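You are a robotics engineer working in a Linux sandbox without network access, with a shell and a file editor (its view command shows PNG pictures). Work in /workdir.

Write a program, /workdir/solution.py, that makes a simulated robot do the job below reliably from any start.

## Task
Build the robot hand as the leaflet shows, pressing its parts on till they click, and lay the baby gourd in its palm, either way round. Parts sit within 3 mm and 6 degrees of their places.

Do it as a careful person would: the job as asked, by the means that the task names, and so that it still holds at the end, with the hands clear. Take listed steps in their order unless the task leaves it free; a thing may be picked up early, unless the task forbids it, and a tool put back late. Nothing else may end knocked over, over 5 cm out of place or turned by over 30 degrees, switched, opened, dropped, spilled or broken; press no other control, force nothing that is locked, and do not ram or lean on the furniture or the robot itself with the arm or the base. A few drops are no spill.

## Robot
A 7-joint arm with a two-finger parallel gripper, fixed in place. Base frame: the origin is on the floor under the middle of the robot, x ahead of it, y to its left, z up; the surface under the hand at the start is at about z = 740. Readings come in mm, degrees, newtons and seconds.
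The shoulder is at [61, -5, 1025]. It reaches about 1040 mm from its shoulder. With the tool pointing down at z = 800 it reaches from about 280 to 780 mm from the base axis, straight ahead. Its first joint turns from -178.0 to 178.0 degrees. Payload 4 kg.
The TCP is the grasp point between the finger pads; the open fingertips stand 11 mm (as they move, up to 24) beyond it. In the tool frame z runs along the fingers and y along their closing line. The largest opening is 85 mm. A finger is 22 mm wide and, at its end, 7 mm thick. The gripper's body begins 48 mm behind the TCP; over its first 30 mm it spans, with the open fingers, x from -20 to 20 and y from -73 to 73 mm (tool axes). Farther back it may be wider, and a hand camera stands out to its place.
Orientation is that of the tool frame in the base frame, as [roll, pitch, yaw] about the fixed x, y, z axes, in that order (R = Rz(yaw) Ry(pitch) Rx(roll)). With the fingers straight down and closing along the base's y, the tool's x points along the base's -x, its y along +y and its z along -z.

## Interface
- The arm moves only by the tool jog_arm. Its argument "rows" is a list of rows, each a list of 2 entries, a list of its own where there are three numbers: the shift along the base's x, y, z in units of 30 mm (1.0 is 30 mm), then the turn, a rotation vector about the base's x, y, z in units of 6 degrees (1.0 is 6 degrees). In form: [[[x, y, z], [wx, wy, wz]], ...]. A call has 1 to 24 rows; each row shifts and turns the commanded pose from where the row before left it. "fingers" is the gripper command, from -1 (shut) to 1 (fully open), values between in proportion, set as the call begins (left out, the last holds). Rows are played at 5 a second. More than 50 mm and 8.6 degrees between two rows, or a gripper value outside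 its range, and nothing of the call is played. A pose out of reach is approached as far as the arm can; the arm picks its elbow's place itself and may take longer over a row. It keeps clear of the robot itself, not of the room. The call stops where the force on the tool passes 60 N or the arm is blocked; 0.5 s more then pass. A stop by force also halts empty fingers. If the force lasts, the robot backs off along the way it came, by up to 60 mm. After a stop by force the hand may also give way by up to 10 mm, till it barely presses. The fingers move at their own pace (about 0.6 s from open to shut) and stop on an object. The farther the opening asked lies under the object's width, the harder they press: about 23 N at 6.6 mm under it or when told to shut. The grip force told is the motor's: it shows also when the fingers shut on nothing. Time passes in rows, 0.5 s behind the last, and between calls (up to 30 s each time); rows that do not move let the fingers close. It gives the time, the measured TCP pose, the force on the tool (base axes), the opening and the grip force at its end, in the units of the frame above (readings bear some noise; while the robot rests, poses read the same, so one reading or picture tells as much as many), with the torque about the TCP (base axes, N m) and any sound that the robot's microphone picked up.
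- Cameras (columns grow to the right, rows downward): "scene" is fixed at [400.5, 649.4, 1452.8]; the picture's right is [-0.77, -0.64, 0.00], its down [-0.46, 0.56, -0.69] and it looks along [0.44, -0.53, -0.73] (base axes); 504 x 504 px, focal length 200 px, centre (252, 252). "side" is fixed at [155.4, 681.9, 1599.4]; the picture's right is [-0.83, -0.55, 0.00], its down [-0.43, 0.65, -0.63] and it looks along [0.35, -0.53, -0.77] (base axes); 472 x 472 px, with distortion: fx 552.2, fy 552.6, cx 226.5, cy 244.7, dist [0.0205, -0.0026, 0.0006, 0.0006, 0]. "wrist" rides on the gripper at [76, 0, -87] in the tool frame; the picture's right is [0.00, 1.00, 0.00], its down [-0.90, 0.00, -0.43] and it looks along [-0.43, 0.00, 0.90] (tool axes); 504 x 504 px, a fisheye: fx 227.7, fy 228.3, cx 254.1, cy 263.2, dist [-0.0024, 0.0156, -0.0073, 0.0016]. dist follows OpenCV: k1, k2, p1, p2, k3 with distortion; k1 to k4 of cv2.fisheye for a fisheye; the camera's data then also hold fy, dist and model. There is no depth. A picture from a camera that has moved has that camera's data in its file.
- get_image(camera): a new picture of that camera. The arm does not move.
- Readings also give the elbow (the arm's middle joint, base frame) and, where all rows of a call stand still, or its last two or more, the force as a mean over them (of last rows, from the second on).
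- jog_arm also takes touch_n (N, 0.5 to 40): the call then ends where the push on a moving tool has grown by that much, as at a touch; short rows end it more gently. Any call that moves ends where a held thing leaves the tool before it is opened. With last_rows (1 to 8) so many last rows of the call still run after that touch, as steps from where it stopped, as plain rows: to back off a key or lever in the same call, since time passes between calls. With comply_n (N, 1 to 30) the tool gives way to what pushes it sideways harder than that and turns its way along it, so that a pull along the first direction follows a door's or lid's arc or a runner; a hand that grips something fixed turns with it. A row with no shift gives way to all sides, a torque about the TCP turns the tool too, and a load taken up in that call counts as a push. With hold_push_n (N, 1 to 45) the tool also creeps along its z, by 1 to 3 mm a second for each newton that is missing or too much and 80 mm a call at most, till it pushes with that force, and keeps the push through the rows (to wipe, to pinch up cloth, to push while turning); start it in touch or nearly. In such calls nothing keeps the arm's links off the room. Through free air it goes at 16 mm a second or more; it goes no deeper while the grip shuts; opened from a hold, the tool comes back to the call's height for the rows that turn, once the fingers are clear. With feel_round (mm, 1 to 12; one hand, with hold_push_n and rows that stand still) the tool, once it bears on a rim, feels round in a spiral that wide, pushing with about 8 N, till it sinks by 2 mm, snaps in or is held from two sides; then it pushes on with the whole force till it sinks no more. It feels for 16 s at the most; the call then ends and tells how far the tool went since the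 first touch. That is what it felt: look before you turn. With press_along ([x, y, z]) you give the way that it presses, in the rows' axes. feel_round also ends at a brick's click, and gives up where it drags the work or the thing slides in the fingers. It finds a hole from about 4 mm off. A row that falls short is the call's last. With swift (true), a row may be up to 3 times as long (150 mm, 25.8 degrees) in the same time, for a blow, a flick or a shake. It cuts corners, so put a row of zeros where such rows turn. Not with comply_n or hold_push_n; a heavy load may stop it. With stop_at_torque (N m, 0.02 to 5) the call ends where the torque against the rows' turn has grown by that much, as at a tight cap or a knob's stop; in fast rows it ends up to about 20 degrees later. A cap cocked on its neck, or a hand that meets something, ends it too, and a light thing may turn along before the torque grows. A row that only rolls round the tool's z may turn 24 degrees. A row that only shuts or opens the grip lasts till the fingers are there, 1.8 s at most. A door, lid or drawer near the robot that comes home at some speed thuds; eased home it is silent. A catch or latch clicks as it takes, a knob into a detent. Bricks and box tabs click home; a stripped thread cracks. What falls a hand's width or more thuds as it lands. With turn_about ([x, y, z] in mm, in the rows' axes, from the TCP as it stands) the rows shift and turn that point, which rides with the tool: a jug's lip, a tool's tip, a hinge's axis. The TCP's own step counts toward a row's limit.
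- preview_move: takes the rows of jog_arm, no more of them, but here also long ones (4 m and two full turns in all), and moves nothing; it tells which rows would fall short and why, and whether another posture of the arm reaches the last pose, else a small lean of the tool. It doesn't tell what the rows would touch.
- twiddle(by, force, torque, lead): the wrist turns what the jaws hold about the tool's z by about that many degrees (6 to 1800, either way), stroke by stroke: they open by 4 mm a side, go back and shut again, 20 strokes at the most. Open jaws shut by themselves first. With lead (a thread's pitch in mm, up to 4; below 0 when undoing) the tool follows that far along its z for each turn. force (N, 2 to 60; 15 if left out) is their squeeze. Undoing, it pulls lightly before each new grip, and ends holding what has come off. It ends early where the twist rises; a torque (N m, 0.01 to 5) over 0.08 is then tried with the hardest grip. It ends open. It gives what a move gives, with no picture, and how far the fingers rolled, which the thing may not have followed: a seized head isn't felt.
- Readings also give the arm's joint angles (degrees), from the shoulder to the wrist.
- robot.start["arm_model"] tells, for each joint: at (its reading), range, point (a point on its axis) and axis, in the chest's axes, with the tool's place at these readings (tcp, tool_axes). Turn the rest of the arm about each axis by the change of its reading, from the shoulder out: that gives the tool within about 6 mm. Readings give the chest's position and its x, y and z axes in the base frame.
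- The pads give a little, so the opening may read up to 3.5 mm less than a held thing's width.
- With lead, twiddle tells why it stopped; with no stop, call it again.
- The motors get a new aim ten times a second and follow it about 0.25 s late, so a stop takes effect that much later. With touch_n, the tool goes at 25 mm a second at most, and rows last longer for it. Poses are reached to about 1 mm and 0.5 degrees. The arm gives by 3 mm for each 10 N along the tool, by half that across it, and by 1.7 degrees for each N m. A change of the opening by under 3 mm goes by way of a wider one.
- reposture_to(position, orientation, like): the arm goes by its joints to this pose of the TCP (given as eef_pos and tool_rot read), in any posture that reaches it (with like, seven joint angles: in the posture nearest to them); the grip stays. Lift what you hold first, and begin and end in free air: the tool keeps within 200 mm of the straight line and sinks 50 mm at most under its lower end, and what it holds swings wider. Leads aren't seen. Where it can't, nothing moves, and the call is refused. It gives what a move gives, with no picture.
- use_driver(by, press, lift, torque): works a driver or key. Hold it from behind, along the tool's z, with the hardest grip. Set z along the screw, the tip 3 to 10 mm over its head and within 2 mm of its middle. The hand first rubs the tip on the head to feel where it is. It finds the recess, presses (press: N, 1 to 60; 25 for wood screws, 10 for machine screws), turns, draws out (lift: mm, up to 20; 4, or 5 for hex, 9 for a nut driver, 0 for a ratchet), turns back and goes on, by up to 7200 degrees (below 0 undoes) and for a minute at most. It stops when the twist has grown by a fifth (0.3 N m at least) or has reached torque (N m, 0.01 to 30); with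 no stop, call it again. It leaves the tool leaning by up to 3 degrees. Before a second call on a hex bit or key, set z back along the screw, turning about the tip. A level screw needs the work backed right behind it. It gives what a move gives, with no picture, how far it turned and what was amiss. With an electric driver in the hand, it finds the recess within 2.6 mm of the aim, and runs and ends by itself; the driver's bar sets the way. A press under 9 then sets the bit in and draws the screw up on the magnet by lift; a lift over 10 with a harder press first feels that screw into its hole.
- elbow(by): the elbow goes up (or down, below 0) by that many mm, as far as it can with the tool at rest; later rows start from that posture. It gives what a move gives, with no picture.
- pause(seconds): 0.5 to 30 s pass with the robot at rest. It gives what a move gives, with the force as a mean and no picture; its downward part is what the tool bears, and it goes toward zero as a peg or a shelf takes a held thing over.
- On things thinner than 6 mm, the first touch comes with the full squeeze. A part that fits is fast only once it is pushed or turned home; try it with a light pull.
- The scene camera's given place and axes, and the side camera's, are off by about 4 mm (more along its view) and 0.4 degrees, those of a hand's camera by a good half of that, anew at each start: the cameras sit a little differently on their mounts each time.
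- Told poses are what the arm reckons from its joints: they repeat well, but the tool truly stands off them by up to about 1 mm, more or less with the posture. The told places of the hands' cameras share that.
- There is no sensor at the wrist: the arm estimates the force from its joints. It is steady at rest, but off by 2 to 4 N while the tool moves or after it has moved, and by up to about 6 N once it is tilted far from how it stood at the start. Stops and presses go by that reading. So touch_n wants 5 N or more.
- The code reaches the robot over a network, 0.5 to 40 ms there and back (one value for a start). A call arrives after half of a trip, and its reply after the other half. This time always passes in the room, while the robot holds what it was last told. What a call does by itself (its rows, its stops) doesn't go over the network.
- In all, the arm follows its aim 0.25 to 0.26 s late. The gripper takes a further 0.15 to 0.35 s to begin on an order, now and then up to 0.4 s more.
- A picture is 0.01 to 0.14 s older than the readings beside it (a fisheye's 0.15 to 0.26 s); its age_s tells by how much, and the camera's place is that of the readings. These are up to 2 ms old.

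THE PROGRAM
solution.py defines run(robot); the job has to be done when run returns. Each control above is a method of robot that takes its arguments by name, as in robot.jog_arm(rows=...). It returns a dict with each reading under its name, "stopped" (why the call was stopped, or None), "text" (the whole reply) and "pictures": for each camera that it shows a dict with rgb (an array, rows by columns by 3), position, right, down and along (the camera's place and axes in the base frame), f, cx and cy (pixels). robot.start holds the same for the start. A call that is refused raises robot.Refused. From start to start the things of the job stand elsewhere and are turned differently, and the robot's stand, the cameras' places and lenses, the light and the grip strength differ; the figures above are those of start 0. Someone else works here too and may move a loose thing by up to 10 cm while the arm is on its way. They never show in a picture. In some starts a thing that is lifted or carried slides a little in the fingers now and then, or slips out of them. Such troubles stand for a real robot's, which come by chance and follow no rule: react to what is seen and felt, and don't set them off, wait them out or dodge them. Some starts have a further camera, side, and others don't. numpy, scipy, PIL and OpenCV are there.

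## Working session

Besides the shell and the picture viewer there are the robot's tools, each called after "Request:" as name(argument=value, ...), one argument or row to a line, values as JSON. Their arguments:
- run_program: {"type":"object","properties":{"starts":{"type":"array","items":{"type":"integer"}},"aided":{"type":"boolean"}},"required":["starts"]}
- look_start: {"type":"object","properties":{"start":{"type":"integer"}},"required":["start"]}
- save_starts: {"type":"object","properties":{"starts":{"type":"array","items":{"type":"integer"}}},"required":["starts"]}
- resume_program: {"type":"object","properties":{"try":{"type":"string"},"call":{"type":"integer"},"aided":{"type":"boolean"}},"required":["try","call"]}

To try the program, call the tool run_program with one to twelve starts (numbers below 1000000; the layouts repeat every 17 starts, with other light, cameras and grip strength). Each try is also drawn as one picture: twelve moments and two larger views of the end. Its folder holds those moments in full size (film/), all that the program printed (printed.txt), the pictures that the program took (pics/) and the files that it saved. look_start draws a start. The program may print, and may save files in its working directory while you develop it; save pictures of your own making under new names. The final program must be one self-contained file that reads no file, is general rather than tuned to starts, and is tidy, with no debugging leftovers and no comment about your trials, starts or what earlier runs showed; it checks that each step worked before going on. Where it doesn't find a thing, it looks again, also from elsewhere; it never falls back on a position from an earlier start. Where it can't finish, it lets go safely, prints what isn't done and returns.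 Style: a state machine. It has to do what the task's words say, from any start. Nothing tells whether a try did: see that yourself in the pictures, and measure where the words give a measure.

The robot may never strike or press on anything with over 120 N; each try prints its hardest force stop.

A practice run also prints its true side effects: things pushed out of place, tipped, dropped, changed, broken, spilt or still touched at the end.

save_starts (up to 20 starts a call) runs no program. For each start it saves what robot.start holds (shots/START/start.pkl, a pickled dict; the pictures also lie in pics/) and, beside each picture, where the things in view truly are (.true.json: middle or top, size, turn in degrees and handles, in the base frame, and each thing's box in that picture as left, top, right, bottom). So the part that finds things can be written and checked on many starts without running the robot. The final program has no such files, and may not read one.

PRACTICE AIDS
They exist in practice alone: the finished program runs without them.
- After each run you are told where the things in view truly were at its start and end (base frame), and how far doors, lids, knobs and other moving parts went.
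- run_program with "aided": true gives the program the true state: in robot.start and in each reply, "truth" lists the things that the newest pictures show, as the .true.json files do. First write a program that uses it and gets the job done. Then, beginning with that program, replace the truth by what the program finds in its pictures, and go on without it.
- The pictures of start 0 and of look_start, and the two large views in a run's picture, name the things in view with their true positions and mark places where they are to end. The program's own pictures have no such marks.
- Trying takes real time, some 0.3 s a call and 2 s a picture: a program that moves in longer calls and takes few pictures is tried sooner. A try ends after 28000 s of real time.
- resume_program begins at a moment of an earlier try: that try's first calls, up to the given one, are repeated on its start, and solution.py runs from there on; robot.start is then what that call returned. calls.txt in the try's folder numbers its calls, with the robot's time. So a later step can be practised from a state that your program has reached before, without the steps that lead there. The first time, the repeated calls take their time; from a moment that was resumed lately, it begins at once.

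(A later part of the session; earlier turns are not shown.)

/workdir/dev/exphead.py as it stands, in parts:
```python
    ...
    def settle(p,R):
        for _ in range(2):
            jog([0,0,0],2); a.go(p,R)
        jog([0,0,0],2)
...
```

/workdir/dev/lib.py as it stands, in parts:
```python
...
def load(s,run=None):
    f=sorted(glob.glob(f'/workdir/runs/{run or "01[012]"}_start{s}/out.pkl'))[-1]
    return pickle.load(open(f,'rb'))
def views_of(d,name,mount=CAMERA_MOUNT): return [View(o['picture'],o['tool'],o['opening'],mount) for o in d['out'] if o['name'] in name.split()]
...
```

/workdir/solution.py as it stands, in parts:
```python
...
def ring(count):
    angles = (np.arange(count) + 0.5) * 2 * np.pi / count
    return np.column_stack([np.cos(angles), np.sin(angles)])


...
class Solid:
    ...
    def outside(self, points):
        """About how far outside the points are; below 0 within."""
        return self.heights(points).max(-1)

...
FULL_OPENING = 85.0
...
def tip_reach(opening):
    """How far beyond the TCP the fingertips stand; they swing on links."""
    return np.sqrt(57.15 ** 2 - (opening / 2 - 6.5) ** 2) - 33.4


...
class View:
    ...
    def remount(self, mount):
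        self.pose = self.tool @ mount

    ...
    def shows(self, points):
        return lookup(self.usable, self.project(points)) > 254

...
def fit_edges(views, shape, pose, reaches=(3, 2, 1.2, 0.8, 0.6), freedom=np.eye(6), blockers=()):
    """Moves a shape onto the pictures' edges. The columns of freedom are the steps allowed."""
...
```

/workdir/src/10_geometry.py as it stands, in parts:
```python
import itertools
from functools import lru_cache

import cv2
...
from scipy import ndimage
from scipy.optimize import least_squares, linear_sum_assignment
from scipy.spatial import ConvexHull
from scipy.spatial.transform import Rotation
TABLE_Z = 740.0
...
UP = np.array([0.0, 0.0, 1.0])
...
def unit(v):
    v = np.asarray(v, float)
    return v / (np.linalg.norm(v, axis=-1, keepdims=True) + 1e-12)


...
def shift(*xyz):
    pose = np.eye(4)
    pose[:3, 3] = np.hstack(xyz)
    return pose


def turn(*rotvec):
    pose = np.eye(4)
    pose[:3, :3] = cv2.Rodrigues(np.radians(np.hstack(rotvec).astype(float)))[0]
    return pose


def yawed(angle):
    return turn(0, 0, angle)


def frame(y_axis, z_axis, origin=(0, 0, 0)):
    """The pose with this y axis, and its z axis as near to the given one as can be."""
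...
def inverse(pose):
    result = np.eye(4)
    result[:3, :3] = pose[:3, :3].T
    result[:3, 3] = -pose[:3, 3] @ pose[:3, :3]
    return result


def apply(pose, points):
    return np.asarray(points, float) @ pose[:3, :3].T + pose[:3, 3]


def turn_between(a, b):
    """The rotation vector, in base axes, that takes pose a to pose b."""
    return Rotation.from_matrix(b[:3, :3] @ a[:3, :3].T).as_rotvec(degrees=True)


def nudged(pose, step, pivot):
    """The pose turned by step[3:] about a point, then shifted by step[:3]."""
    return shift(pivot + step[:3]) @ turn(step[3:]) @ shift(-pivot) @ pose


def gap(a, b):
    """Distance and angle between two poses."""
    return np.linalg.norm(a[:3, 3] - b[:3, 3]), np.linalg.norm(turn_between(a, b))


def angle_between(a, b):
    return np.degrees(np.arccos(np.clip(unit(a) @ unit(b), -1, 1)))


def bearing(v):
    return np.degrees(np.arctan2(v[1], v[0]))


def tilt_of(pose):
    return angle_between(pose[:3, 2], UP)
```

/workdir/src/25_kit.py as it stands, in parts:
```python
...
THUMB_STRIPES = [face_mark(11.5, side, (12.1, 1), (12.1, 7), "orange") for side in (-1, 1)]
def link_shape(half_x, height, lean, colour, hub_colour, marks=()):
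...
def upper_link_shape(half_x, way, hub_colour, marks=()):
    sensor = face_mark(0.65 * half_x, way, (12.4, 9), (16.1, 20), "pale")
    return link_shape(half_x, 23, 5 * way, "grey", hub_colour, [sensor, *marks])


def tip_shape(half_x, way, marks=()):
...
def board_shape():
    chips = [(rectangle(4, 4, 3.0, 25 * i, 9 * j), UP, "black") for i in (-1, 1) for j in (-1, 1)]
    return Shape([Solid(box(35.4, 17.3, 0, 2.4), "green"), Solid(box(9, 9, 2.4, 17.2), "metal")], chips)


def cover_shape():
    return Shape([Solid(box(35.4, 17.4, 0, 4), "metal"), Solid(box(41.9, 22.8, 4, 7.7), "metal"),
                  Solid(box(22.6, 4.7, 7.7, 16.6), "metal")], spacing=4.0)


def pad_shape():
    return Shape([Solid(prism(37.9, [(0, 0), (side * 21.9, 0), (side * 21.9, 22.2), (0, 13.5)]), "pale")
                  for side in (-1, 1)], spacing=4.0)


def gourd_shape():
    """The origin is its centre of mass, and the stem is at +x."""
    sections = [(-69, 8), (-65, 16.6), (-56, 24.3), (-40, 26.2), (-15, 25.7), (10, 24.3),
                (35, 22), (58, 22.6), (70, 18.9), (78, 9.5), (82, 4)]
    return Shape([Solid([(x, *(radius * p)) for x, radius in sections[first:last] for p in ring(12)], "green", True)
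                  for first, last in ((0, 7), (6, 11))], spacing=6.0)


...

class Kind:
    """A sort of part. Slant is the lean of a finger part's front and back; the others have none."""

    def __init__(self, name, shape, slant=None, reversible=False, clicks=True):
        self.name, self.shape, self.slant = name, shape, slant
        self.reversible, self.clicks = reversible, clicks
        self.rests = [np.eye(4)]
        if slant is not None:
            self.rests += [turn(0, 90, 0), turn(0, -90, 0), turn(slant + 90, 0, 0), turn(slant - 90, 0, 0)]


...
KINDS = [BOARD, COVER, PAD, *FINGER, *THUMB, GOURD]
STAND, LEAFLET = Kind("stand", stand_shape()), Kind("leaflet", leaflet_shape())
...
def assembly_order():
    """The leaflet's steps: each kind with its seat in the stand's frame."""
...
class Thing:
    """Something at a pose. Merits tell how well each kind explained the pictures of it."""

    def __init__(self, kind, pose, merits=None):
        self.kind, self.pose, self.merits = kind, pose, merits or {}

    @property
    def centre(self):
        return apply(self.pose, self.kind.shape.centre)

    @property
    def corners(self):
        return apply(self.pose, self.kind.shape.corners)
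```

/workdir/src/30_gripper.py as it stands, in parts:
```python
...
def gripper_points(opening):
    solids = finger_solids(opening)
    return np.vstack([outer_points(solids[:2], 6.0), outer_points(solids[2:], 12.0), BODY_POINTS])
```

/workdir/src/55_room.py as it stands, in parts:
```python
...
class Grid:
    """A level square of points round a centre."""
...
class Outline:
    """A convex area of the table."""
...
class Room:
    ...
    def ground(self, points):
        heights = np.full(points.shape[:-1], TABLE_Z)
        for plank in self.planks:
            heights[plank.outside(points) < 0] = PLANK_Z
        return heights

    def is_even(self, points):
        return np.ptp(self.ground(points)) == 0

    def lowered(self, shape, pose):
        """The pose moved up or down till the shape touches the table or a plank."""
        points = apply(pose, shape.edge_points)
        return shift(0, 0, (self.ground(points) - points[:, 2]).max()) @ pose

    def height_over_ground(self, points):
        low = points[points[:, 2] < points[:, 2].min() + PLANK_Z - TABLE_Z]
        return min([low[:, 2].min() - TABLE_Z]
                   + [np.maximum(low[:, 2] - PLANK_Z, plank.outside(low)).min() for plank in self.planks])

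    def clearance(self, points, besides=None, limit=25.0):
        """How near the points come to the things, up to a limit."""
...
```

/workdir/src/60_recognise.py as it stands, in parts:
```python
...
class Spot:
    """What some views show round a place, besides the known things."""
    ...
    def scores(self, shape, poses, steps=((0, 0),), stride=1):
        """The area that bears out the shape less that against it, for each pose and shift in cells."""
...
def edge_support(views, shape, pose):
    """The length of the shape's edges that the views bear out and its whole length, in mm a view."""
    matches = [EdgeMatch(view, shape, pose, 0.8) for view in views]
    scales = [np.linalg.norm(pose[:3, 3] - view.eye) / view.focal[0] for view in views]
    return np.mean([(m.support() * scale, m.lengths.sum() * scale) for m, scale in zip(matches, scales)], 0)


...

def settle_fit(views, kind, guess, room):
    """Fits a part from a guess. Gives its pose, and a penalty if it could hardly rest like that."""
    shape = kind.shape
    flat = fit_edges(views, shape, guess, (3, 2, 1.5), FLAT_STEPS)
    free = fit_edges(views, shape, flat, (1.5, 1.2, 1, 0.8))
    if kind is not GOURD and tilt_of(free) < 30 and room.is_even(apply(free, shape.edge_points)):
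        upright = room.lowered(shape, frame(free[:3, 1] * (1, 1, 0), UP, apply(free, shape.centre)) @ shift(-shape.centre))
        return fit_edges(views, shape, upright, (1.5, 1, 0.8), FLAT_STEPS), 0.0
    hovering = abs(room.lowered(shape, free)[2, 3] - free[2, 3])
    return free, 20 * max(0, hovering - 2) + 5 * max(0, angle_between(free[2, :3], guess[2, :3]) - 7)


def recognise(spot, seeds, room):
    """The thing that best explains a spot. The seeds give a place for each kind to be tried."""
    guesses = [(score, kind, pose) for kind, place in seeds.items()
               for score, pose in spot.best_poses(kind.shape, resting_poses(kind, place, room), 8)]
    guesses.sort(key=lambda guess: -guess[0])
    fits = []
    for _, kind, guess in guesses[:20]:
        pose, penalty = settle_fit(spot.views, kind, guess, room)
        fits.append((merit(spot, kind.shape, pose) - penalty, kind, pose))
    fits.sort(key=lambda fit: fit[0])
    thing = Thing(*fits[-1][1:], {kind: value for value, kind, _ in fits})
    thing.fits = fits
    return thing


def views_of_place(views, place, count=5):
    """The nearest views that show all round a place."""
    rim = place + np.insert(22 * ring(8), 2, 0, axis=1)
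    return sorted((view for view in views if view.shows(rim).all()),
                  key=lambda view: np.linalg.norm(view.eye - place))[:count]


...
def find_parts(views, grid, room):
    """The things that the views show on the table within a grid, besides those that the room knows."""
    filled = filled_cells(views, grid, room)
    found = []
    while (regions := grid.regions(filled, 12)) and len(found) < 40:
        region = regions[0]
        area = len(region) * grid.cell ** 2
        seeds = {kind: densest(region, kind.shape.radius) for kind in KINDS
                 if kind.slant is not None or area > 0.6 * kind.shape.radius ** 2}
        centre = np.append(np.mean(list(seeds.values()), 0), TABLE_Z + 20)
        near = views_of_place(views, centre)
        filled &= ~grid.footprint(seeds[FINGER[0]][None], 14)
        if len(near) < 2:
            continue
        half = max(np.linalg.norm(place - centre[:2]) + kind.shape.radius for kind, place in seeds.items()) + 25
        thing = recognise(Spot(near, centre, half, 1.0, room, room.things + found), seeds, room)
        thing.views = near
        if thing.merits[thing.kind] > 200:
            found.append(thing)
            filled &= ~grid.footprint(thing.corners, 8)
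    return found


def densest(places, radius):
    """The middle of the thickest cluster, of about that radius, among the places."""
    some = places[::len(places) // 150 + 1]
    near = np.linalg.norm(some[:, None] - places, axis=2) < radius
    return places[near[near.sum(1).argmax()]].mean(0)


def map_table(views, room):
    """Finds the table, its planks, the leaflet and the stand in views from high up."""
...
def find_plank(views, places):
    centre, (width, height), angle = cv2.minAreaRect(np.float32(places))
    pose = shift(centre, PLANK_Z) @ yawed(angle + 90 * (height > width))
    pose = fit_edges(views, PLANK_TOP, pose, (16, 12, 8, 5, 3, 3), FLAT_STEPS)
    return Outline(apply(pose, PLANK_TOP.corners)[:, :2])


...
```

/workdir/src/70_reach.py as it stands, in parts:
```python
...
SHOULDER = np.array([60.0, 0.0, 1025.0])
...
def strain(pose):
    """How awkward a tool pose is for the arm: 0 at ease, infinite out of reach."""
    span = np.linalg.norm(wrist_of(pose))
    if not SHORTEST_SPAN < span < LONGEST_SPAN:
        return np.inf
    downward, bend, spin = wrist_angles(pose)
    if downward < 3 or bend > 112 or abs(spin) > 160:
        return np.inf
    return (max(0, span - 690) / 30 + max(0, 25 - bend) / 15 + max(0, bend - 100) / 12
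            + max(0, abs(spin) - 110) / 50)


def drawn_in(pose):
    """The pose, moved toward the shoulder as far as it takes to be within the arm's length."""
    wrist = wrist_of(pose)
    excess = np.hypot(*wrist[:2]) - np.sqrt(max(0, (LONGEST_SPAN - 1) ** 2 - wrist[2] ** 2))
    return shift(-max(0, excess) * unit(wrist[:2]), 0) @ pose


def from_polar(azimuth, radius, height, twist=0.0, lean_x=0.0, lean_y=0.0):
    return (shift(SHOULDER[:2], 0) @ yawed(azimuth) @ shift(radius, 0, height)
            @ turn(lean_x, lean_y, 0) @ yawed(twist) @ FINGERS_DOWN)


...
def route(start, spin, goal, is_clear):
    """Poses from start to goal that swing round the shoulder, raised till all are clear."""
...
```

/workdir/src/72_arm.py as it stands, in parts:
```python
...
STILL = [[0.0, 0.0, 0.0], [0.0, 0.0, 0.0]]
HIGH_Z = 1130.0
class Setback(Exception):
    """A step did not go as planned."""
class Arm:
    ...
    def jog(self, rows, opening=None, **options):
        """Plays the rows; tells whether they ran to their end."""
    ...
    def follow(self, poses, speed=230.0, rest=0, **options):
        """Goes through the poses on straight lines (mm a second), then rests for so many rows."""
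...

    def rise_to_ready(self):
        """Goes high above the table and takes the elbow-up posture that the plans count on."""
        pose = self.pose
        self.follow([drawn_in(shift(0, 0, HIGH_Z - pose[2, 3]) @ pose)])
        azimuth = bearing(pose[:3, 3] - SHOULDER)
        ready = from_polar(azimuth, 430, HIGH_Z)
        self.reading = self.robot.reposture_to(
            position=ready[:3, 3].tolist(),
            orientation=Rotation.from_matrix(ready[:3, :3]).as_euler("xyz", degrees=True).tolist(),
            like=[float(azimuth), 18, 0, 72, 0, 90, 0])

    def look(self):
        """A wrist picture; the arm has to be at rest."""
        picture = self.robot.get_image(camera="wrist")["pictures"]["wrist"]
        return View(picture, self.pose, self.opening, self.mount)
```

```bash
cd /workdir && python3 - <<'E'
p='src/25_kit.py'; s=open(p).read()
a=s.index('class Kind:'); b=s.index('KINDS = ')
s=s[:a]+'''# Two opposite faces: the line across them, their distance, a point between them, how far
# past that point the fingertips may go (best first), and how much this grip is disliked.
Grip = namedtuple("Grip", "axis width point depths cost")


class Kind:
    """A sort of part. It is mounted in a grip of no cost, from its entry height above its seat."""

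    def __init__(self, name, shape, grips=(), entry=0.0, reversible=False, clicks=True, sides=()):
        self.name, self.shape, self.grips, self.entry = name, shape, grips, entry
        self.reversible, self.clicks = reversible, clicks
        self.rests = [np.eye(4), *sides]


def digit_kind(name, shape, width, lean):
    """A part of a finger or the thumb, whose top stands off its foot by lean along y."""
    slant, middle, depths = 2.8 * lean, (0, 0.3 * lean, 13), (8, 5, 2, -1)
    grips = [Grip((1, 0, 0), width, middle, depths, 0),
             Grip(turn(-slant, 0, 0)[:3, 1], 24, middle, depths, 0.5),
             Grip((0, 0, 1), 32, (0, 0.7 * lean, 16), depths, 4)]
    sides = [turn(0, 90, 0), turn(0, -90, 0), turn(slant + 90, 0, 0), turn(slant - 90, 0, 0)]
    return Kind(name, shape, grips, entry=11, reversible=lean == 0, sides=sides)


BOARD = Kind("driver board", board_shape(), entry=25, reversible=True,
             grips=[Grip((1, 0, 0), 18, (0, 0, 11), (6, 3, 0), 0), Grip((0, 1, 0), 18, (0, 0, 11), (6, 3, 0), 0.5)])
COVER = Kind("palm cover", cover_shape(), entry=7, reversible=True,
             grips=[Grip((0, 1, 0), 12, (0, 0, 13), (3, 0, -3, -6), 0), Grip((0, 1, 0), 46, (0, 0, 6), (3, 0), 2)])
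PAD = Kind("palm pad", pad_shape(), entry=13, reversible=True, clicks=False,
           grips=[Grip((0, 1, 0), 44, (0, 0, 12), (7, 4, 1, -2), 0), Grip((1, 0, 0), 76, (0, 0, 8), (5, 2, -1), 3)])
FINGER = [
    digit_kind("finger motor", link_shape(11.6, 24, 0, "black", "metal"), 24, 0),
    digit_kind("finger lower link", link_shape(11.6, 25, 4, "metal", "black"), 24, 4),
    digit_kind("finger upper link", upper_link_shape(11.6, -1, "metal"), 24, -5),
    digit_kind("finger tip", tip_shape(11.9, -1), 24, -4.3),
]
THUMB = [
    digit_kind("thumb motor", link_shape(14.7, 24, 0, "black", "orange", THUMB_STRIPES), 30, 0),
    digit_kind("thumb lower link", link_shape(14.7, 25, -4, "orange", "black"), 30, -4),
    digit_kind("thumb upper link", upper_link_shape(14.7, 1, "orange", THUMB_STRIPES), 30, 5),
    digit_kind("thumb tip", tip_shape(15.0, 1, THUMB_STRIPES), 30, 4.3),
]
GOURD = Kind("baby gourd", gourd_shape(), entry=70, clicks=False,
             grips=[Grip(turn(roll, 0, 0)[:3, 1], 50 - x / 8, (x, 0, 0), (5,), 0)
                    for roll in (-30, 0, 30) for x in (-21, -14, 0, 14, 21)])
'''+s[b:]
s=s.replace('''        self.kind, self.pose, self.merits = kind, pose, merits or {}
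''','''        self.kind, self.pose, self.merits = kind, pose, merits or {}
        self.inspected = False
''').replace('''    @property
    def corners(self):''','''    @property
    def upright(self):
        return tilt_of(self.pose) < (8 if self.kind is GOURD else 3.5)

    @property
    def corners(self):''')
open(p,'w').write(s)
p='src/10_geometry.py'; s=open(p).read()
s=s.replace('import itertools\n','import itertools\nfrom collections import Counter, namedtuple\n').replace('from scipy.optimize import least_squares, linear_sum_assignment\n','')
open(p,'w').write(s)
p='src/60_recognise.py'; s=open(p).read()
s=s.replace('if kind.slant is not None or area','if kind in FINGER + THUMB or area')
a=s.index('def settle_fit('); b=s.index('def recognise(')
s=s[:a]+'''def levelled(shape, pose):
    """The pose stood upright about the shape's centre."""
    return frame(pose[:3, 1] * (1, 1, 0), UP, apply(pose, shape.centre)) @ shift(-shape.centre)


def fit_resting(views, kind, guess, room):
    """Fits a part from a guess. Gives its pose, and a penalty if it could hardly rest like that."""
    shape = kind.shape
    pose = fit_edges(views, shape, guess, (3, 2, 1.5), FLAT_STEPS)
    pose = fit_edges(views, shape, pose, (1.5, 1.2, 1, 0.8))
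    if kind is GOURD:
        return frame(np.cross(UP, pose[:3, 0]), pose[:3, 2], pose[:3, 3]), 0.0
    if tilt_of(pose) < (30 if room.is_even(apply(pose, shape.edge_points)) else 3):
        return fit_edges(views, shape, room.lowered(shape, levelled(shape, pose)), (1.5, 1, 0.8), FLAT_STEPS), 0.0
    hovering = abs(room.lowered(shape, pose)[2, 3] - pose[2, 3])
    return pose, 20 * max(0, hovering - 2) + 5 * max(0, angle_between(pose[2, :3], guess[2, :3]) - 7)


'''+s[b:]
s=s.replace('settle_fit(','fit_resting(')
s=s.replace('''def densest(''','''def presence(view, thing, room):
    """How well one view bears out a loose thing where it is believed to be: about 1 at best, below 0 if not at all."""
    shape = thing.kind.shape
    others = [other for other in (room.stand, room.leaflet, *room.mounted) if other is not thing]
    spot = Spot([view], thing.centre, 1.6 * shape.radius, 1.5, room, others)
    score = spot.scores(shape, [thing.pose])[0, 0]
    spot.evidence = [abs(evidence) for evidence in spot.evidence]
    return score / (spot.scores(shape, [thing.pose])[0, 0] + 20)


def update_room(views, grid, room):
    """Forgets the loose things that the views show to be gone, and adds those that are new."""
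    def is_gone(thing):
        near = views_of_place(views, thing.centre, 3)
        return len(near) > 1 and np.mean([presence(view, thing, room) for view in near]) < -0.1

    room.loose = [thing for thing in room.loose if not is_gone(thing)]
    found = find_parts(views, grid, room)
    room.loose += found
    return found


def densest(''')
open(p,'w').write(s)
p='src/70_reach.py'; s=open(p).read()
s=s.replace('abs(spin) > 160','abs(spin) > 172')
open(p,'w').write(s)
p='src/72_arm.py'; s=open(p).read()
s=s.replace('''    def rise_to_ready(''','''    def settle(self, pose):
        """Creeps up to a nearby pose till the readings agree with it."""
        for _ in range(3):
            distance, angle = gap(self.pose, pose)
            if distance < 0.6 and angle < 0.6:
                break
            self.follow([pose], rest=2)

    def set_fingers(self, opening):
        self.jog([STILL] * 5, opening)

    def heard(self, sound):
        return any(line.startswith("heard") and sound in line for line in self.reading["text"].splitlines())

    def rise_to_ready(''')
open(p,'w').write(s)
E
cat > src/75_plan.py <<'E'
# ---------------------------------------------------------------------------
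# Choosing how to take a part and where to put it
# ---------------------------------------------------------------------------

STEEPEST_TILT = 56.0
HOVER = 50.0
GOURD_SWERVE = 2.0

Hold = namedtuple("Hold", "grip tool cost")          # tool: the tool's pose in the part's frame
Grasp = namedtuple("Grasp", "hold tool opening cost")  # tool: where the fingers shut, in the base frame
Plan = namedtuple("Plan", "grasp target final")      # target: the part's pose when it is let go


@lru_cache(maxsize=None)
def holds_of(kind):
    holds = []
    for grip in kind.grips:
        across = -UP if abs(grip.axis[2]) < 0.9 else (1, 0, 0)
        for side, pitch, depth in itertools.product((1, -1), range(0, 360, 10), grip.depths):
            tool = (frame(side * np.array(grip.axis), across, grip.point) @ turn(0, pitch, 0)
                    @ shift(0, 0, depth - tip_reach(grip.width)))
            holds.append(Hold(grip, tool, grip.cost + 0.25 * (grip.depths[0] - depth)))
    return holds


def tool_cost(tool):
    if -tool[2, 2] < np.cos(np.radians(STEEPEST_TILT)):
        return np.inf
    return strain(tool) + (angle_between(tool[:3, 2], -UP) / 35) ** 2


def backed_off(tool, distance):
    """The tool moved upward, as steeply as it can go without either finger nearing what is between them."""
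    return shift(distance * unit(UP - tool[:3, 1] * tool[2, 1])) @ tool


def room_for_fingers(room, tool, opening, besides):
    """The gripper's least clearance on its way down to a pose; below 0 if it would touch the ground."""
    points = gripper_points(round(opening))
    if room.height_over_ground(apply(tool, points)) < 1.5:
        return -1.0
    least = 12.0
    for distance in (0, 15, 30, HOVER):
        least = room.clearance(apply(backed_off(tool, distance), points), besides, least)
        if least < 0:
            break
    return least


def grasp_with(room, thing, hold, tool):
    """The best opening with which the fingers get round a thing at this tool pose, if any."""
    shape, width = thing.kind.shape, hold.grip.width
    if (shape.distance(apply(hold.tool, gripper_points(round(width + 4))), 2) < 0.8
            or room.height_over_ground(apply(tool, gripper_points(round(width)))) < 1.5):
        return None
    options = []
    for opening in {min(width + extra, FULL_OPENING) for extra in (8, 14, 22, 30)}:
        own = shape.distance(apply(inverse(thing.pose) @ tool, gripper_points(round(opening))), 6)
        if own > 0.8:
            sideways = (opening - width) / 2 if gap(tool, thing.pose @ hold.tool)[1] < 1 else own
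            options.append((min(sideways, 7, room_for_fingers(room, tool, opening, thing)), -opening))
    slack, opening = max(options, default=(0, 0))
    return Grasp(hold, tool, -opening, hold.cost + tool_cost(tool) + 0.4 * (7 - slack)) if slack > 1.5 else None


def grasps_of(room, thing):
    """Tool poses that would take a thing, cheapest first. Askew ones turn it as the fingers shut."""
    options = []
    for hold in holds_of(thing.kind):
        square = thing.pose @ hold.tool
        if square[2, 2] > -0.3:
            continue
        skews = [angle * UP for angle in (0, -14, 14, -28, 28)] + [angle * square[:3, 0] for angle in (-14, 14)]
        for skew in skews:
            tool = nudged(square, np.hstack([0, 0, 0, skew]), apply(thing.pose, hold.grip.point))
            cost = hold.cost + tool_cost(tool) + np.linalg.norm(skew) / 5
            if cost < np.inf:
                options.append((cost, hold, tool))
    return sorted(options, key=lambda option: option[0])


def mountings(room, kind, seat):
    """The holds in which a part can be brought to its seat, each with its cost and the part's pose there."""
    options = []
    for target in [seat, seat @ yawed(180)] if kind.reversible or kind is GOURD else [seat]:
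        for hold in holds_of(kind):
            tool = target @ hold.tool
            tilt = angle_between(tool[:3, 2], -UP)
            if hold.grip.cost or hold.cost > 1 or tilt > (42 if kind is GOURD else 22) or tool_cost(tool) == np.inf:
                continue
            points = apply(tool, gripper_points(round(hold.grip.width + 6)))
            slack = room.clearance(points, next((thing for thing in room.mounted if thing.kind is PAD), None), 6)
            if slack > 2:
                options.append((hold.cost + tool_cost(tool) - 0.3 * slack, hold, target, tilt))
    least_tilt = min((option[3] for option in options), default=0)
    return [option[:3] for option in options if option[3] < least_tilt + 6]


def free_spots(room, thing, count=5):
    """Open, even places within easy reach."""
    spots = Grid(SHOULDER, 640, 20.0).points(TABLE_Z).reshape(-1, 3)
    radius = np.linalg.norm((spots - SHOULDER)[:, :2], axis=1)
    size = thing.kind.shape.radius
    usable = (abs(radius - 500) < 140) & (room.table.outside(spots) < -size - 40)
    for plank in room.planks:
        usable &= (plank.outside(spots) > size + 15) | (plank.outside(spots) < -min(size + 55, 95))
    spots, radius = spots[usable], radius[usable]
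    space = np.min([Outline(other.corners[:, :2]).outside(spots) for other in room.things if other is not thing], 0)
    detour = sum(np.linalg.norm(spots - end.centre, axis=1) for end in (thing, room.stand))
    cost = detour / 400 + abs(radius - 520) / 100 + np.maximum(0, size + 70 - space) / 12
    chosen = []
    for spot in spots[np.argsort(cost)]:
        if len(chosen) < count and all(np.linalg.norm(spot - other) > 70 for other in chosen):
            chosen.append(spot)
    return chosen


def berths(room, thing, rest, onward_holds):
    """Poses in which a thing could be set down and taken up again in one of the holds, with their costs."""
    shape, found = thing.kind.shape, []
    for rank, spot in enumerate(free_spots(room, thing)):
        for yaw in range(0, 360, 20):
            pose = room.lowered(shape, shift(spot) @ yawed(yaw) @ rest @ shift(-shape.centre))
            onward = min((tool_cost(pose @ hold.tool) for hold in onward_holds), default=0)
            if onward < np.inf and room.clearance(apply(pose, shape.skin), thing) > 15:
                found.append((onward + 0.4 * rank, pose))
    return found


def best_berth(room, thing, hold, options):
    ranked = [(cost + tool_cost(pose @ hold.tool), pose) for cost, pose in options]
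    for cost, pose in sorted(ranked, key=lambda option: option[0])[:12]:
        if cost < np.inf and room_for_fingers(room, pose @ hold.tool, release_opening(hold), thing) > 8:
            return cost, pose
    return np.inf, None


def release_opening(hold):
    return min(hold.grip.width + 20, FULL_OPENING)


def plan_mounting(room, thing, options):
    """A way to take a thing straight to its seat."""
    plans = []
    for cost, hold, target in options:
        tool = thing.pose @ hold.tool
        if tool_cost(tool) < np.inf and (grasp := grasp_with(room, thing, hold, tool)):
            plans.append((cost + grasp.cost, Plan(grasp, target, True)))
    return min(plans, key=lambda plan: plan[0])[1] if plans else None


def plan_fetching(room, thing, onward_holds, avoid=()):
    """A way to stand a thing upright in the open, or else to lay it there as it lies."""
    options = [option for option in grasps_of(room, thing)
               if not any(gap(option[2], tool)[0] < 20 and gap(option[2], tool)[1] < 25 for tool in avoid)]
    as_it_lies = max(thing.kind.rests, key=lambda rest: rest[2, :3] @ thing.pose[2, :3])
    for rest, holds in ((np.eye(4), onward_holds), (np.eye(4), ()), (as_it_lies, ())):
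        places = berths(room, thing, rest, holds)
        best_cost, best = np.inf, None
        for cost, hold, tool in options:
            if cost > best_cost - 1:
                break
            if (rest @ hold.tool)[2, 2] < -0.55 and (grasp := grasp_with(room, thing, hold, tool)):
                berth_cost, berth = best_berth(room, thing, hold, places)
                total = berth_cost + max(cost, grasp.cost)
                if total < best_cost:
                    best_cost, best = total, Plan(grasp, berth, False)
        if best:
            return best
    return None


E
cat > src/80_job.py <<'E'
# ---------------------------------------------------------------------------
# The job, as a state machine: each state is a method that returns the next one
# ---------------------------------------------------------------------------

TRAVEL_Z = TABLE_Z + 65.0


class Hopeless(Exception):
    """The job can't be finished."""


class Builder:
    def __init__(self, robot):
        self.arm, self.room = Arm(robot), Room()
        self.steps = assembly_order()   # what is still to be mounted, next first
        self.tries = Counter()          # how often each thing has been tried for the present step
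        self.sample_view = None         # shows what the open gripper hides
        self.place = None               # where to look next
        self.part = None                # the thing being fetched
        self.views = []                 # the close views of it
        self.plan = None
        self.held = None                # the part's pose in the tool frame
        self.failed_grasps = []

    def run(self):
        state = self.overview
        try:
            while state:
                try:
                    state = state()
                except (Setback, self.arm.robot.Refused) as trouble:
                    print(f"Setback: {trouble}")
                    self.count("recovering from setbacks", 12)
                    state = self.recover
        except Hopeless as reason:
            self.give_up(reason)

    # -- helpers ------------------------------------------------------------

    @property
    def wanted(self):
        return self.steps[0][0]

    @property
    def seat(self):
        return self.room.stand.pose @ self.steps[0][1]

    def count(self, activity, limit):
        self.tries[activity] += 1
        if self.tries[activity] > limit:
            raise Hopeless(f"{activity} took too many tries")
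        return self.tries[activity]

    def is_clear(self, pose, opening):
        points = gripper_points(round(opening))
        if self.held is not None:
            points = np.vstack([points, apply(self.held, self.part.kind.shape.skin)])
        points = apply(pose, points)
        return points[:, 2].min() > TRAVEL_Z and self.room.clearance(points) > 20

    def travel(self, goal, opening=None):
        """Goes to a pose through free air and comes to rest; empty fingers take the opening on the way."""
        arm = self.arm
        widest = max(arm.opening, opening or 0)
        path = route(arm.pose, arm.spin, goal, lambda pose: self.is_clear(pose, widest))
        if not arm.follow(path, rest=2, opening=opening):
            raise Setback(arm.reading["stopped"])
        distance, angle = gap(arm.pose, goal)
        if distance > 6 or angle > 4:
            raise Setback("the arm fell short of its goal")

    def look_at(self, target, offset, radius):
        """A wrist view of all within a radius of the target, from as near to target + offset as can be."""
        eye, options = target + offset, []
        rim = target + np.insert(radius * ring(8), 2, 0, axis=1)
        for twist, lean, rise in itertools.product(range(-150, 151, 30), (0, 20, 40), (0, 30, 70, 140, 240)):
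            pose = from_polar(bearing(eye - SHOULDER), 0, 0, twist, 0, -lean)
            pose = drawn_in(shift(eye + rise * UP - apply(pose, self.arm.mount[:3, 3])) @ pose)
            hidden = 1 - self.sample_view.shows(apply(self.sample_view.tool @ inverse(pose), rim)).mean()
            miss = np.linalg.norm(apply(pose, self.arm.mount[:3, 3]) - eye)
            options.append((strain(pose) + 12 * hidden + miss / 20 + lean / 30 + abs(twist - self.arm.spin) / 60, pose))
        for cost, pose in sorted(options, key=lambda option: option[0]):
            if cost < np.inf and self.is_clear(pose, FULL_OPENING):
                self.travel(pose, FULL_OPENING)
                return self.arm.look()
        raise Setback("there is no room to look from")

    def look_round(self, target, radius, phase=0.0):
        """Three views of a target from all round it."""
        offsets = [apply(yawed(bearing(target - SHOULDER) + phase + angle), (85, 0, 135 + radius))
                   for angle in (60, 180, 300)]
        offsets.sort(key=lambda offset: np.linalg.norm(target + offset - (self.arm.pose @ self.arm.mount)[:3, 3]))
        return [self.look_at(target, offset, radius) for offset in offsets]

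    def look_from(self, pose):
        while not self.is_clear(pose := drawn_in(pose), FULL_OPENING):
            pose = shift(20 * UP) @ pose
        self.travel(pose, FULL_OPENING)
        return self.arm.look()

    def is_holding(self):
        return abs(self.arm.opening - self.plan.grasp.hold.grip.width) < 5

    def let_go(self, opening, rise=HOVER):
        self.arm.set_fingers(opening)
        self.held = None
        self.arm.follow([drawn_in(backed_off(self.arm.pose, distance)) for distance in (0.6 * rise, rise)],
                        speed=70, rest=2)

    # -- states: finding things ----------------------------------------------

    def overview(self):
        """Finds the table and the large things on it from high up."""
        attempt = self.count("finding the stand and the leaflet", 3)
        self.arm.rise_to_ready()
        azimuths = np.linspace(-60, 60, 3 + attempt) * (1 if self.arm.pose[1, 3] < 0 else -1)
        views = [self.look_from(from_polar(azimuth, 440 + 30 * attempt, HIGH_Z, 0, 0, -15)) for azimuth in azimuths]
        self.sample_view, self.views = views[-1], views
        map_table(views, self.room)
        return self.calibrate if self.room.stand and self.room.leaflet else self.overview

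    def calibrate(self):
        """Measures the stand's pose, and with it how the wrist camera sits on its mount."""
        room, offset = self.room, self.room.stand.centre - SHOULDER
        views = [self.look_from(from_polar(bearing(offset), np.hypot(*offset[:2]), z, twist) @ shift(-55, 0, 0))
                 for twist, z in ((135, 930), (45, 860), (-45, 930), (-135, 860))]
        self.arm.mount, pose = calibrate(views, room.stand.pose)
        borne, whole = edge_support(views, STAND.shape, pose)
        if borne < 0.45 * whole:
            return self.overview
        for view in self.views:
            view.remount(self.arm.mount)
        map_table(self.views, room)
        room.stand = Thing(STAND, pose)
        return self.survey

    def survey(self):
        """Looks over the whole table, from other places each time, and lists the loose parts anew."""
        attempt = self.count(f"looking for the {self.wanted.name}", 3) - 1
        views = []
        for radius, lean in ((330, 0), (500, 0), (660, 10)):
            pitch = np.degrees(220 / (radius + 76))
            poses = [from_polar(azimuth, radius - 25 * attempt, 900 + 25 * attempt, 0, 0, -lean * (1 + attempt))
                     for azimuth in np.arange(-115 + 0.4 * pitch * attempt, 115, pitch)]
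            poses = [pose for pose in poses if self.room.table.outside((pose @ self.arm.mount)[:3, 3]) < 50]
            if self.arm.pose[1, 3] > 0:
                poses.reverse()
            views += [self.look_from(pose) for pose in poses]
        self.room.planks = [find_plank(views, plank.corners) for plank in self.room.planks]
        self.room.loose = []
        update_room(views, Grid(SHOULDER + (300, 0, 0), 950, 4.0), self.room)
        return self.choose

    def may_be_wanted(self, thing):
        """Whether a thing taken for another kind, of which there are too many, may be the one wanted."""
        found = sum(other.kind is thing.kind for other in self.room.loose)
        needed = sum(kind is thing.kind for kind, _ in self.steps)
        return found > needed and not (thing.inspected and thing.upright)

    def choose(self):
        """Picks the part for the next step of the leaflet."""
        if not self.steps:
            return self.finish
        loose = self.room.loose
        candidates = [thing for thing in loose if thing.kind is self.wanted] or list(filter(self.may_be_wanted, loose))
        if not candidates:
            return self.survey
        self.part = min(candidates, key=lambda thing: (thing.merits[thing.kind] - thing.merits.get(self.wanted, 0),
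                                                       not thing.upright,
                                                       np.linalg.norm(thing.centre - self.seat[:3, 3])))
        return self.inspect

    def inspect(self):
        """Looks closely at the chosen part and at what lies round it."""
        attempt = self.count(f"inspecting the {self.wanted.name}", 14) - 1
        room, place = self.room, self.part.centre
        self.views = self.look_round(place, self.part.kind.shape.radius, 40 * attempt)
        room.loose = [thing for thing in room.loose if thing is not self.part]
        found = update_room(self.views, Grid(place, 190, 4.0), room)
        self.part = min(found, key=lambda thing: np.linalg.norm(thing.centre - place), default=None)
        if (self.part is None or np.linalg.norm(self.part.centre - place) > 30
                or min(presence(view, self.part, room) for view in self.views) < -0.1):
            return self.choose
        self.part.inspected = True
        return self.make_plan if self.part.kind is self.wanted or self.may_be_wanted(self.part) else self.choose

    # -- states: moving a part -----------------------------------------------

    def make_plan(self):
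        room, part = self.room, self.part
        options = mountings(room, part.kind, self.seat) if part.kind is self.wanted else []
        self.plan = ((part.upright and plan_mounting(room, part, options))
                     or plan_fetching(room, part, [hold for _, hold, _ in options], self.failed_grasps))
        if not self.plan:
            raise Hopeless(f"the fingers can't get at the {part.kind.name}")
        return self.pick

    def pick(self):
        """Takes the part, after a last look that it is still there."""
        arm, room, part, grasp = self.arm, self.room, self.part, self.plan.grasp
        self.travel(drawn_in(backed_off(grasp.tool, HOVER)), grasp.opening)
        view = arm.look()
        pose, _ = fit_resting([*self.views, view], part.kind, part.pose, room)
        if presence(view, part, room) < 0.4 or gap(pose, part.pose)[0] > 3:
            return self.inspect
        tool, part.pose = pose @ inverse(part.pose) @ grasp.tool, pose
        if not arm.follow([drawn_in(backed_off(tool, 35)), tool], speed=25, rest=1, touch_n=9):
            self.failed_grasps.append(grasp.tool)
            raise Setback(f"the fingers met something on their way to the {part.kind.name}")
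        arm.settle(tool)
        arm.set_fingers(0)
        if not self.is_holding():
            self.failed_grasps.append(grasp.tool)
            self.let_go(grasp.opening)
            return self.inspect
        miss = inverse(arm.pose) @ tool
        self.held = (shift(miss[:3, 3] * (1, 0, 1)) @ turn(turn_between(np.eye(4), miss) * (0, 1, 0))
                     @ inverse(grasp.hold.tool))
        room.loose.remove(part)
        arm.follow([drawn_in(shift(35 * UP) @ arm.pose)], speed=80)
        if not self.is_holding():
            raise Setback(f"the {part.kind.name} slipped out")
        return self.present if self.plan.final else self.set_down

    def set_down(self):
        """Stands the held part on the table, to be taken anew from there."""
        tool = self.plan.target @ inverse(self.held)
        self.travel(shift(25 * UP) @ tool)
        self.arm.follow([tool], speed=20, touch_n=8)
        self.part.pose = self.arm.pose @ self.held
        self.room.loose.append(self.part)
        self.let_go(release_opening(self.plan.grasp.hold))
        return self.inspect

    def present(self):
        """Carries the part over its seat and looks how it sits in the fingers."""
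        kind = self.part.kind
        self.travel(shift((kind.entry + 12) * UP) @ self.plan.target @ inverse(self.held))
        view = self.arm.look()
        return self.lay if kind is GOURD else self.press

    def press(self):
        """Presses the part on till it clicks."""
        arm, kind = self.arm, self.part.kind
        tool = self.plan.target @ inverse(self.held)
        self.count(f"pressing on the {kind.name}", 6)
        arm.follow([shift(kind.entry * UP) @ tool], speed=25, rest=1, touch_n=9)
        arm.settle(shift(kind.entry * UP) @ tool)
        arm.jog([STILL] * 3, hold_push_n=14, feel_round=4, press_along=[0, 0, -1])
        proud = arm.pose[2, 3] - tool[2, 3]
        if proud < 3 and (arm.heard("snap") or not kind.clicks):
            self.let_go(self.plan.grasp.hold.grip.width + 12, 60)
            return self.verify
        arm.follow([shift((kind.entry + 12) * UP) @ tool], speed=40)
        return self.present

    def lay(self):
        """Lowers the gourd between the fingertips and the thumb, into the pad's hollow."""
        arm = self.arm
        tool = self.plan.target @ inverse(self.held)
        swerve = -GOURD_SWERVE * self.room.stand.pose[:3, 1]
        arm.settle(shift(swerve + GOURD.entry * UP) @ tool)
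        arm.follow([shift(swerve + 15 * UP) @ tool, tool], speed=20, touch_n=7)
        self.let_go(arm.opening + 7, 80)
        return self.verify

    def verify(self):
        """Looks whether the part is on its seat."""
        view = self.arm.look()
        self.room.mounted.append(Thing(self.part.kind, self.plan.target))
        self.steps.pop(0)
        self.tries.clear()
        self.failed_grasps = []
        return self.choose

    # -- states: trouble, and the end ----------------------------------------

    def recover(self):
        """Gets clear, and goes on with the part if it is still held, else looks where it went."""
        arm = self.arm
        arm.follow([drawn_in(shift(40 * UP) @ arm.pose)], speed=60, rest=3)
        if self.held is None:
            return self.choose if self.room.stand else self.overview
        if self.is_holding():
            return self.present if self.plan.final else self.set_down
        self.part.pose = self.room.lowered(self.part.kind.shape, arm.pose @ self.held)
        self.held = None
        return self.inspect

    def finish(self):
        self.look_round(self.room.stand.centre + 60 * UP, 80)
        return None

    def give_up(self, reason):
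        print(f"Stopped: {reason}. Not done: {', '.join(kind.name for kind, _ in self.steps)}.")


def run(robot):
    Builder(robot).run()
E
cat > dev/tail.py <<'E'


# ---- development logging (not part of the final program)
import pickle as _pk, time as _tm, traceback as _tb
_LOG=open('log.txt','w'); _REC=open('rec.pkl','wb'); _B=[None]; _N=[0]; _ST=['']; _T0=_tm.time(); _NC=[0]
np.set_printoptions(precision=1,suppress=True,linewidth=200)
def _log(*a): print(*a,file=_LOG,flush=True)
def _sn(k): return ''.join(w[0] for w in k.name.split()[:2])
def _th(t): return None if t is None else (t.kind.name,t.pose.copy(),{k.name:v for k,v in t.merits.items()})
class _Robot:
    def __init__(s,r): s.r=r; s.start=r.start; s.Refused=r.Refused
    def __getattr__(s,n):
        def call(**kw):
            l=getattr(s.r,n)(**kw); b=_B[0]; _NC[0]+=1
            if n=='get_image':
                p=dict(l['pictures'][kw['camera']]); p['rgb']=cv2.imencode('.png',p['rgb'],[cv2.IMWRITE_PNG_COMPRESSION,1])[1]; R=b.room
                _pk.dump(dict(n=_N[0],state=_ST[0],picture=p,tool=b.arm.pose,opening=b.arm.opening,mount=b.arm.mount,truth=l.get('truth'),part=_th(b.part),held=b.held,target=b.plan.target if b.plan else None,
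                   stand=_th(R.stand),leaflet=_th(R.leaflet),loose=[_th(t) for t in R.loose],mounted=[_th(t) for t in R.mounted],table=R.table and R.table.corners,planks=[q.corners for q in R.planks]),_REC); _REC.flush()
                _log(f'      #{_NC[0]} pic',_N[0]); _N[0]+=1
            elif 'eef_pos' in l:
                ex=[x[:90] for x in l['text'].split('\n') if x.split(':')[0] not in ('time','eef_pos','tool_rot','ft_force','wrist_torque','grip_width','grip_force','joint angles','elbow','chest position','chest axes',"joints allow a turn about the tool's z of",'mean force')]
                _log(f'      #{_NC[0]}',len(kw.get('rows',[])),{k:(round(v,2) if isinstance(v,float) else v) for k,v in kw.items() if k in('fingers','touch_n','hold_push_n')} or '',l['time'],l['eef_pos'],l['tool_rot'],'F',l['ft_force'],'w',l['grip_width'],'J',[round(j) for j in l['joint angles']],*ex)
            return l
        return call
def _wrap(n):
    f=getattr(Builder,n)
    def g(s):
        _B[0]=s; _ST[0]=n; _log(f'{n} [{len(s.steps)} left] t={s.arm.reading["time"]} real={_tm.time()-_T0:.0f} cpu={_tm.process_time():.0f}')
        r=f(s); p=s.part
        if n=='survey': _log('   ->',len(s.room.loose),[(_sn(t.kind),*t.centre[:2].round().astype(int).tolist(),round(tilt_of(t.pose))) for t in s.room.loose])
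        if n=='inspect' and p: _log('   ->',p.kind.name,p.centre,'yaw',round(bearing(p.pose[:3,0]),1),'tilt',round(tilt_of(p.pose),1),[(_sn(k),int(m),round(gap(q,p.pose)[1])) for m,k,q in getattr(p,'fits',[])[::-1][:5]],'loose',len(s.room.loose))
        if n=='make_plan' and s.plan: g_=s.plan.grasp; _log('   ->','FINAL' if s.plan.final else 'FETCH','axis',np.array(g_.hold.grip.axis),'holdcost',g_.hold.cost,'tilt',round(angle_between(g_.tool[:3,2],-UP)),'skew',round(gap(g_.tool,p.pose@g_.hold.tool)[1]),'open',g_.opening,'cost',round(g_.cost,1),'target',s.plan.target[:3,3],'tilt',round(angle_between((s.plan.target@g_.hold.tool)[:3,2],-UP)))
        return r
    setattr(Builder,n,g)
for _n in 'overview calibrate survey choose inspect make_plan pick set_down present press lay verify recover finish put_back search_stand review'.split():
    if hasattr(Builder,_n): _wrap(_n)
def run(robot):
    b=Builder(_Robot(robot))
    try: b.run()
    except Exception: _log(_tb.format_exc()); print(_tb.format_exc()[-700:])
    print('left',len(b.steps),'real',round(_tm.time()-_T0),'cpu',round(_tm.process_time()))
E
cat > dev/mk.sh <<'E'
cd /workdir; cat src/*.py dev/tail.py > solution.py; python3 -c "
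import importlib.util as u,time; t=time.time(); s=u.spec_from_file_location('s','solution.py'); m=u.module_from_spec(s); s.loader.exec_module(m); print('ok',round(time.time()-t,1))"; rm -rf __pycache__; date
E
cat > dev/t14.py <<'E'
exec(open('/workdir/dev/lib.py').read())
import os
sn=lambda k:''.join(w[0] for w in k.name.split()[:2]); K={k.name:k for k in KINDS+[STAND,LEAFLET]}
for s in map(int,sys.argv[1:]):
    d=load(s); room=Room(); vs=views_of(d,'over'); map_table(vs,room)
    M,T=calibrate(views_of(d,'stand'),room.stand.pose); map_table(views_of(d,'over',M),room); room.stand.pose=T
    f=f'/workdir/dev/room{s}.pkl'
    if not os.path.exists(f): pickle.dump([(t.kind.name,t.pose) for t in find_parts(views_of(d,'over survey stand',M),Grid((450,0),900,4.),room)],open(f,'wb'))
    room.loose=[Thing(K[n],p) for n,p in pickle.load(open(f,'rb'))]; out=[]; tm=0
    for kind,seat in assembly_order():
        c=[t for t in room.loose if t.kind is kind]; seat=T@seat
        if c:
            p=min(c,key=lambda t:(not t.upright,np.linalg.norm(t.centre-seat[:3,3]))); t0=time.time()
            o=mountings(room,kind,seat); plan=(p.upright and plan_mounting(room,p,o)) or plan_fetching(room,p,[h for _,h,_ in o]); tm=max(tm,time.time()-t0)
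            r=np.hypot(*(p.centre-SHOULDER)[:2])
            if not plan or not o: out.append(f'{sn(kind)} NONE r{r:.0f} t{tilt_of(p.pose):.0f} o{len(o)}')
            elif not plan.final:
                g=plan.grasp; out.append(f'{sn(kind)} r{r:.0f} t{tilt_of(p.pose):.0f}>{tilt_of(plan.target):.0f} ax{np.argmax(np.abs(g.hold.grip.axis))} hc{g.hold.cost} {angle_between(g.tool[:3,2],-UP):.0f}/{angle_between((plan.target@g.hold.tool)[:3,2],-UP):.0f} sk{gap(g.tool,p.pose@g.hold.tool)[1]:.0f}')
            room.loose.remove(p)
        room.mounted.append(Thing(kind,seat))
    print(s,round(tm,1),' | '.join(out))
E
export OMP_NUM_THREADS=1 OPENBLAS_NUM_THREADS=1; (python3 dev/t14.py 1 3 4 5 6 7 > /tmp/o1 2>&1 & python3 dev/t14.py 8 9 10 11 12 13 16 > /tmp/o2 2>&1; wait; cat /tmp/o1 /tmp/o2)
```

```text
1 1.0 db NONE r733 t13 o0 | pp r854 t0>0 ax1 hc0.75 30/30 sk0 | fm r727 t0>0 ax0 hc0.0 10/10 sk0 | fm r743 t0>0 ax0 hc0.0 10/10 sk0 | fl r739 t0>0 ax0 hc0.0 10/10 sk0 | tu r727 t0>0 ax1 hc2.0 17/17 sk0 | fu r790 t0>0 ax0 hc0.0 20/20 sk0 | fu r688 t77>76 ax0 hc0.0 3/4 sk0 | ft r674 t0>0 ax0 hc0.0 0/0 sk0 | ft r637 t27>0 ax0 hc0.75 28/10 sk0
3 1.0 db NONE r251 t0 o0 | fl r535 t0>0 ax1 hc1.25 11/11 sk0 | fl r574 t89>90 ax1 hc0.5 2/0 sk0 | fu r535 t22>0 ax0 hc0.0 18/10 sk0 | fu r686 t88>90 ax1 hc0.5 2/0 sk0 | ft r593 t0>0 ax0 hc0.0 0/0 sk0 | bg NONE r364 t1 o0
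4 1.1 db NONE r591 t0 o0 | pp r860 t0>0 ax1 hc0.75 30/30 sk0 | fl r604 t12>0 ax0 hc0.0 2/10 sk0 | fu r331 t89>90 ax1 hc0.5 11/10 sk0 | ft r616 t0>0 ax0 hc0.0 0/0 sk0 | ft r756 t0>0 ax0 hc0.0 20/20 sk0 | bg NONE r498 t2 o0
5 1.0 db NONE r481 t0 o0 | pc r756 t0>0 ax1 hc0.75 20/20 sk0 | pp r686 t6>0 ax1 hc0.0 4/10 sk0 | tl r823 t0>0 ax1 hc2.0 32/32 sk0 | ft r724 t0>0 ax0 hc0.0 10/10 sk0 | bg r684 t4>0 ax1 hc0.0 6/10 sk0
6 1.1 db NONE r576 t0 o0 | pc r637 t4>0 ax1 hc0.0 4/0 sk0 | fm r774 t0>0 ax0 hc0.0 20/20 sk0 | fl r548 t0>0 ax0 hc0.0 20/20 sk0 | fu r690 t88>90 ax1 hc0.5 12/10 sk0 | tt r670 t83>78 ax0 hc0.0 3/2 sk0 | bg NONE r457 t2 o0
7 1.0 db NONE r499 t0 o0 | fm r748 t0>0 ax0 hc0.0 20/20 sk0 | tl r832 t0>0 ax0 hc0.75 30/30 sk0 | fl r793 t0>0 ax0 hc0.0 20/20 sk0 | fu r675 t77>76 ax0 hc0.0 3/4 sk0 | ft r780 t0>0 ax0 hc0.0 20/20 sk0 | ft r726 t0>0 ax0 hc0.0 10/10 sk0 | bg NONE r418 t1 o0
8 1.2 db NONE r658 t0 o0 | pc r784 t0>0 ax1 hc1.5 17/10 sk14 | pp r648 t7>0 ax1 hc0.0 7/0 sk0 | tm r819 t0>0 ax0 hc0.0 20/20 sk0 | fl r617 t0>0 ax0 hc0.0 0/0 sk0 | bg NONE r512 t2 o0
9 0.7 db NONE r423 t0 o0 | pp r630 t9>0 ax1 hc0.0 1/10 sk0 | tm r810 t0>0 ax1 hc0.5 20/20 sk0 | fm r796 t0>0 ax0 hc0.0 20/20 sk0 | fm r445 t90>0 ax1 hc2.0 40/50 sk0 | ft r750 t0>0 ax1 hc1.25 16/16 sk0 | ft r730 t29>0 ax0 hc0.0 7/30 sk0
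10 0.8 db NONE r785 t13 o0 | fm r758 t0>0 ax0 hc0.0 20/20 sk0 | fl r357 t0>0 ax0 hc0.0 10/10 sk0 | tu r503 t20>0 ax0 hc0.0 20/0 sk0 | fu r482 t0>0 ax0 hc0.0 0/0 sk0 | fu r700 t107>104 ax0 hc0.0 3/6 sk14 | tt r749 t0>0 ax0 hc0.0 20/20 sk0
11 1.4 db NONE r519 t0 o0 | fm r637 t89>90 ax1 hc0.5 2/0 sk0 | fu r498 t88>90 ax1 hc0.5 2/0 sk14 | bg r632 t3>0 ax1 hc0.0 3/0 sk0
12 1.0 db NONE r643 t0 o0 | tm r483 t21>0 ax1 hc0.5 2/20 sk0 | fm r682 t27>0 ax0 hc0.0 8/20 sk0 | tl r738 t0>0 ax1 hc1.25 15/15 sk0 | fu r824 t0>0 ax1 hc2.0 24/24 sk0 | bg NONE r367 t2 o0
13 1.0 db NONE r688 t12 o0 | fm r634 t89>0 ax0 hc1.5 39/50 sk28 | fu r645 t24>0 ax0 hc0.75 24/0 sk0 | tt r755 t0>0 ax0 hc0.0 20/20 sk0 | ft r774 t0>0 ax0 hc0.0 20/20 sk0 | bg r700 t2>0 ax1 hc0.0 8/10 sk0
16 0.7 db NONE r417 t0 o0 | fm r546 t89>90 ax1 hc0.5 1/0 sk0 | fl r735 t0>0 ax1 hc1.25 15/15 sk0 | fu r805 t0>0 ax0 hc0.75 30/30 sk0 | fu r901 t0>0 ax1 hc2.75 33/33 sk28 | ft r733 t0>0 ax0 hc0.0 20/20 sk0
```

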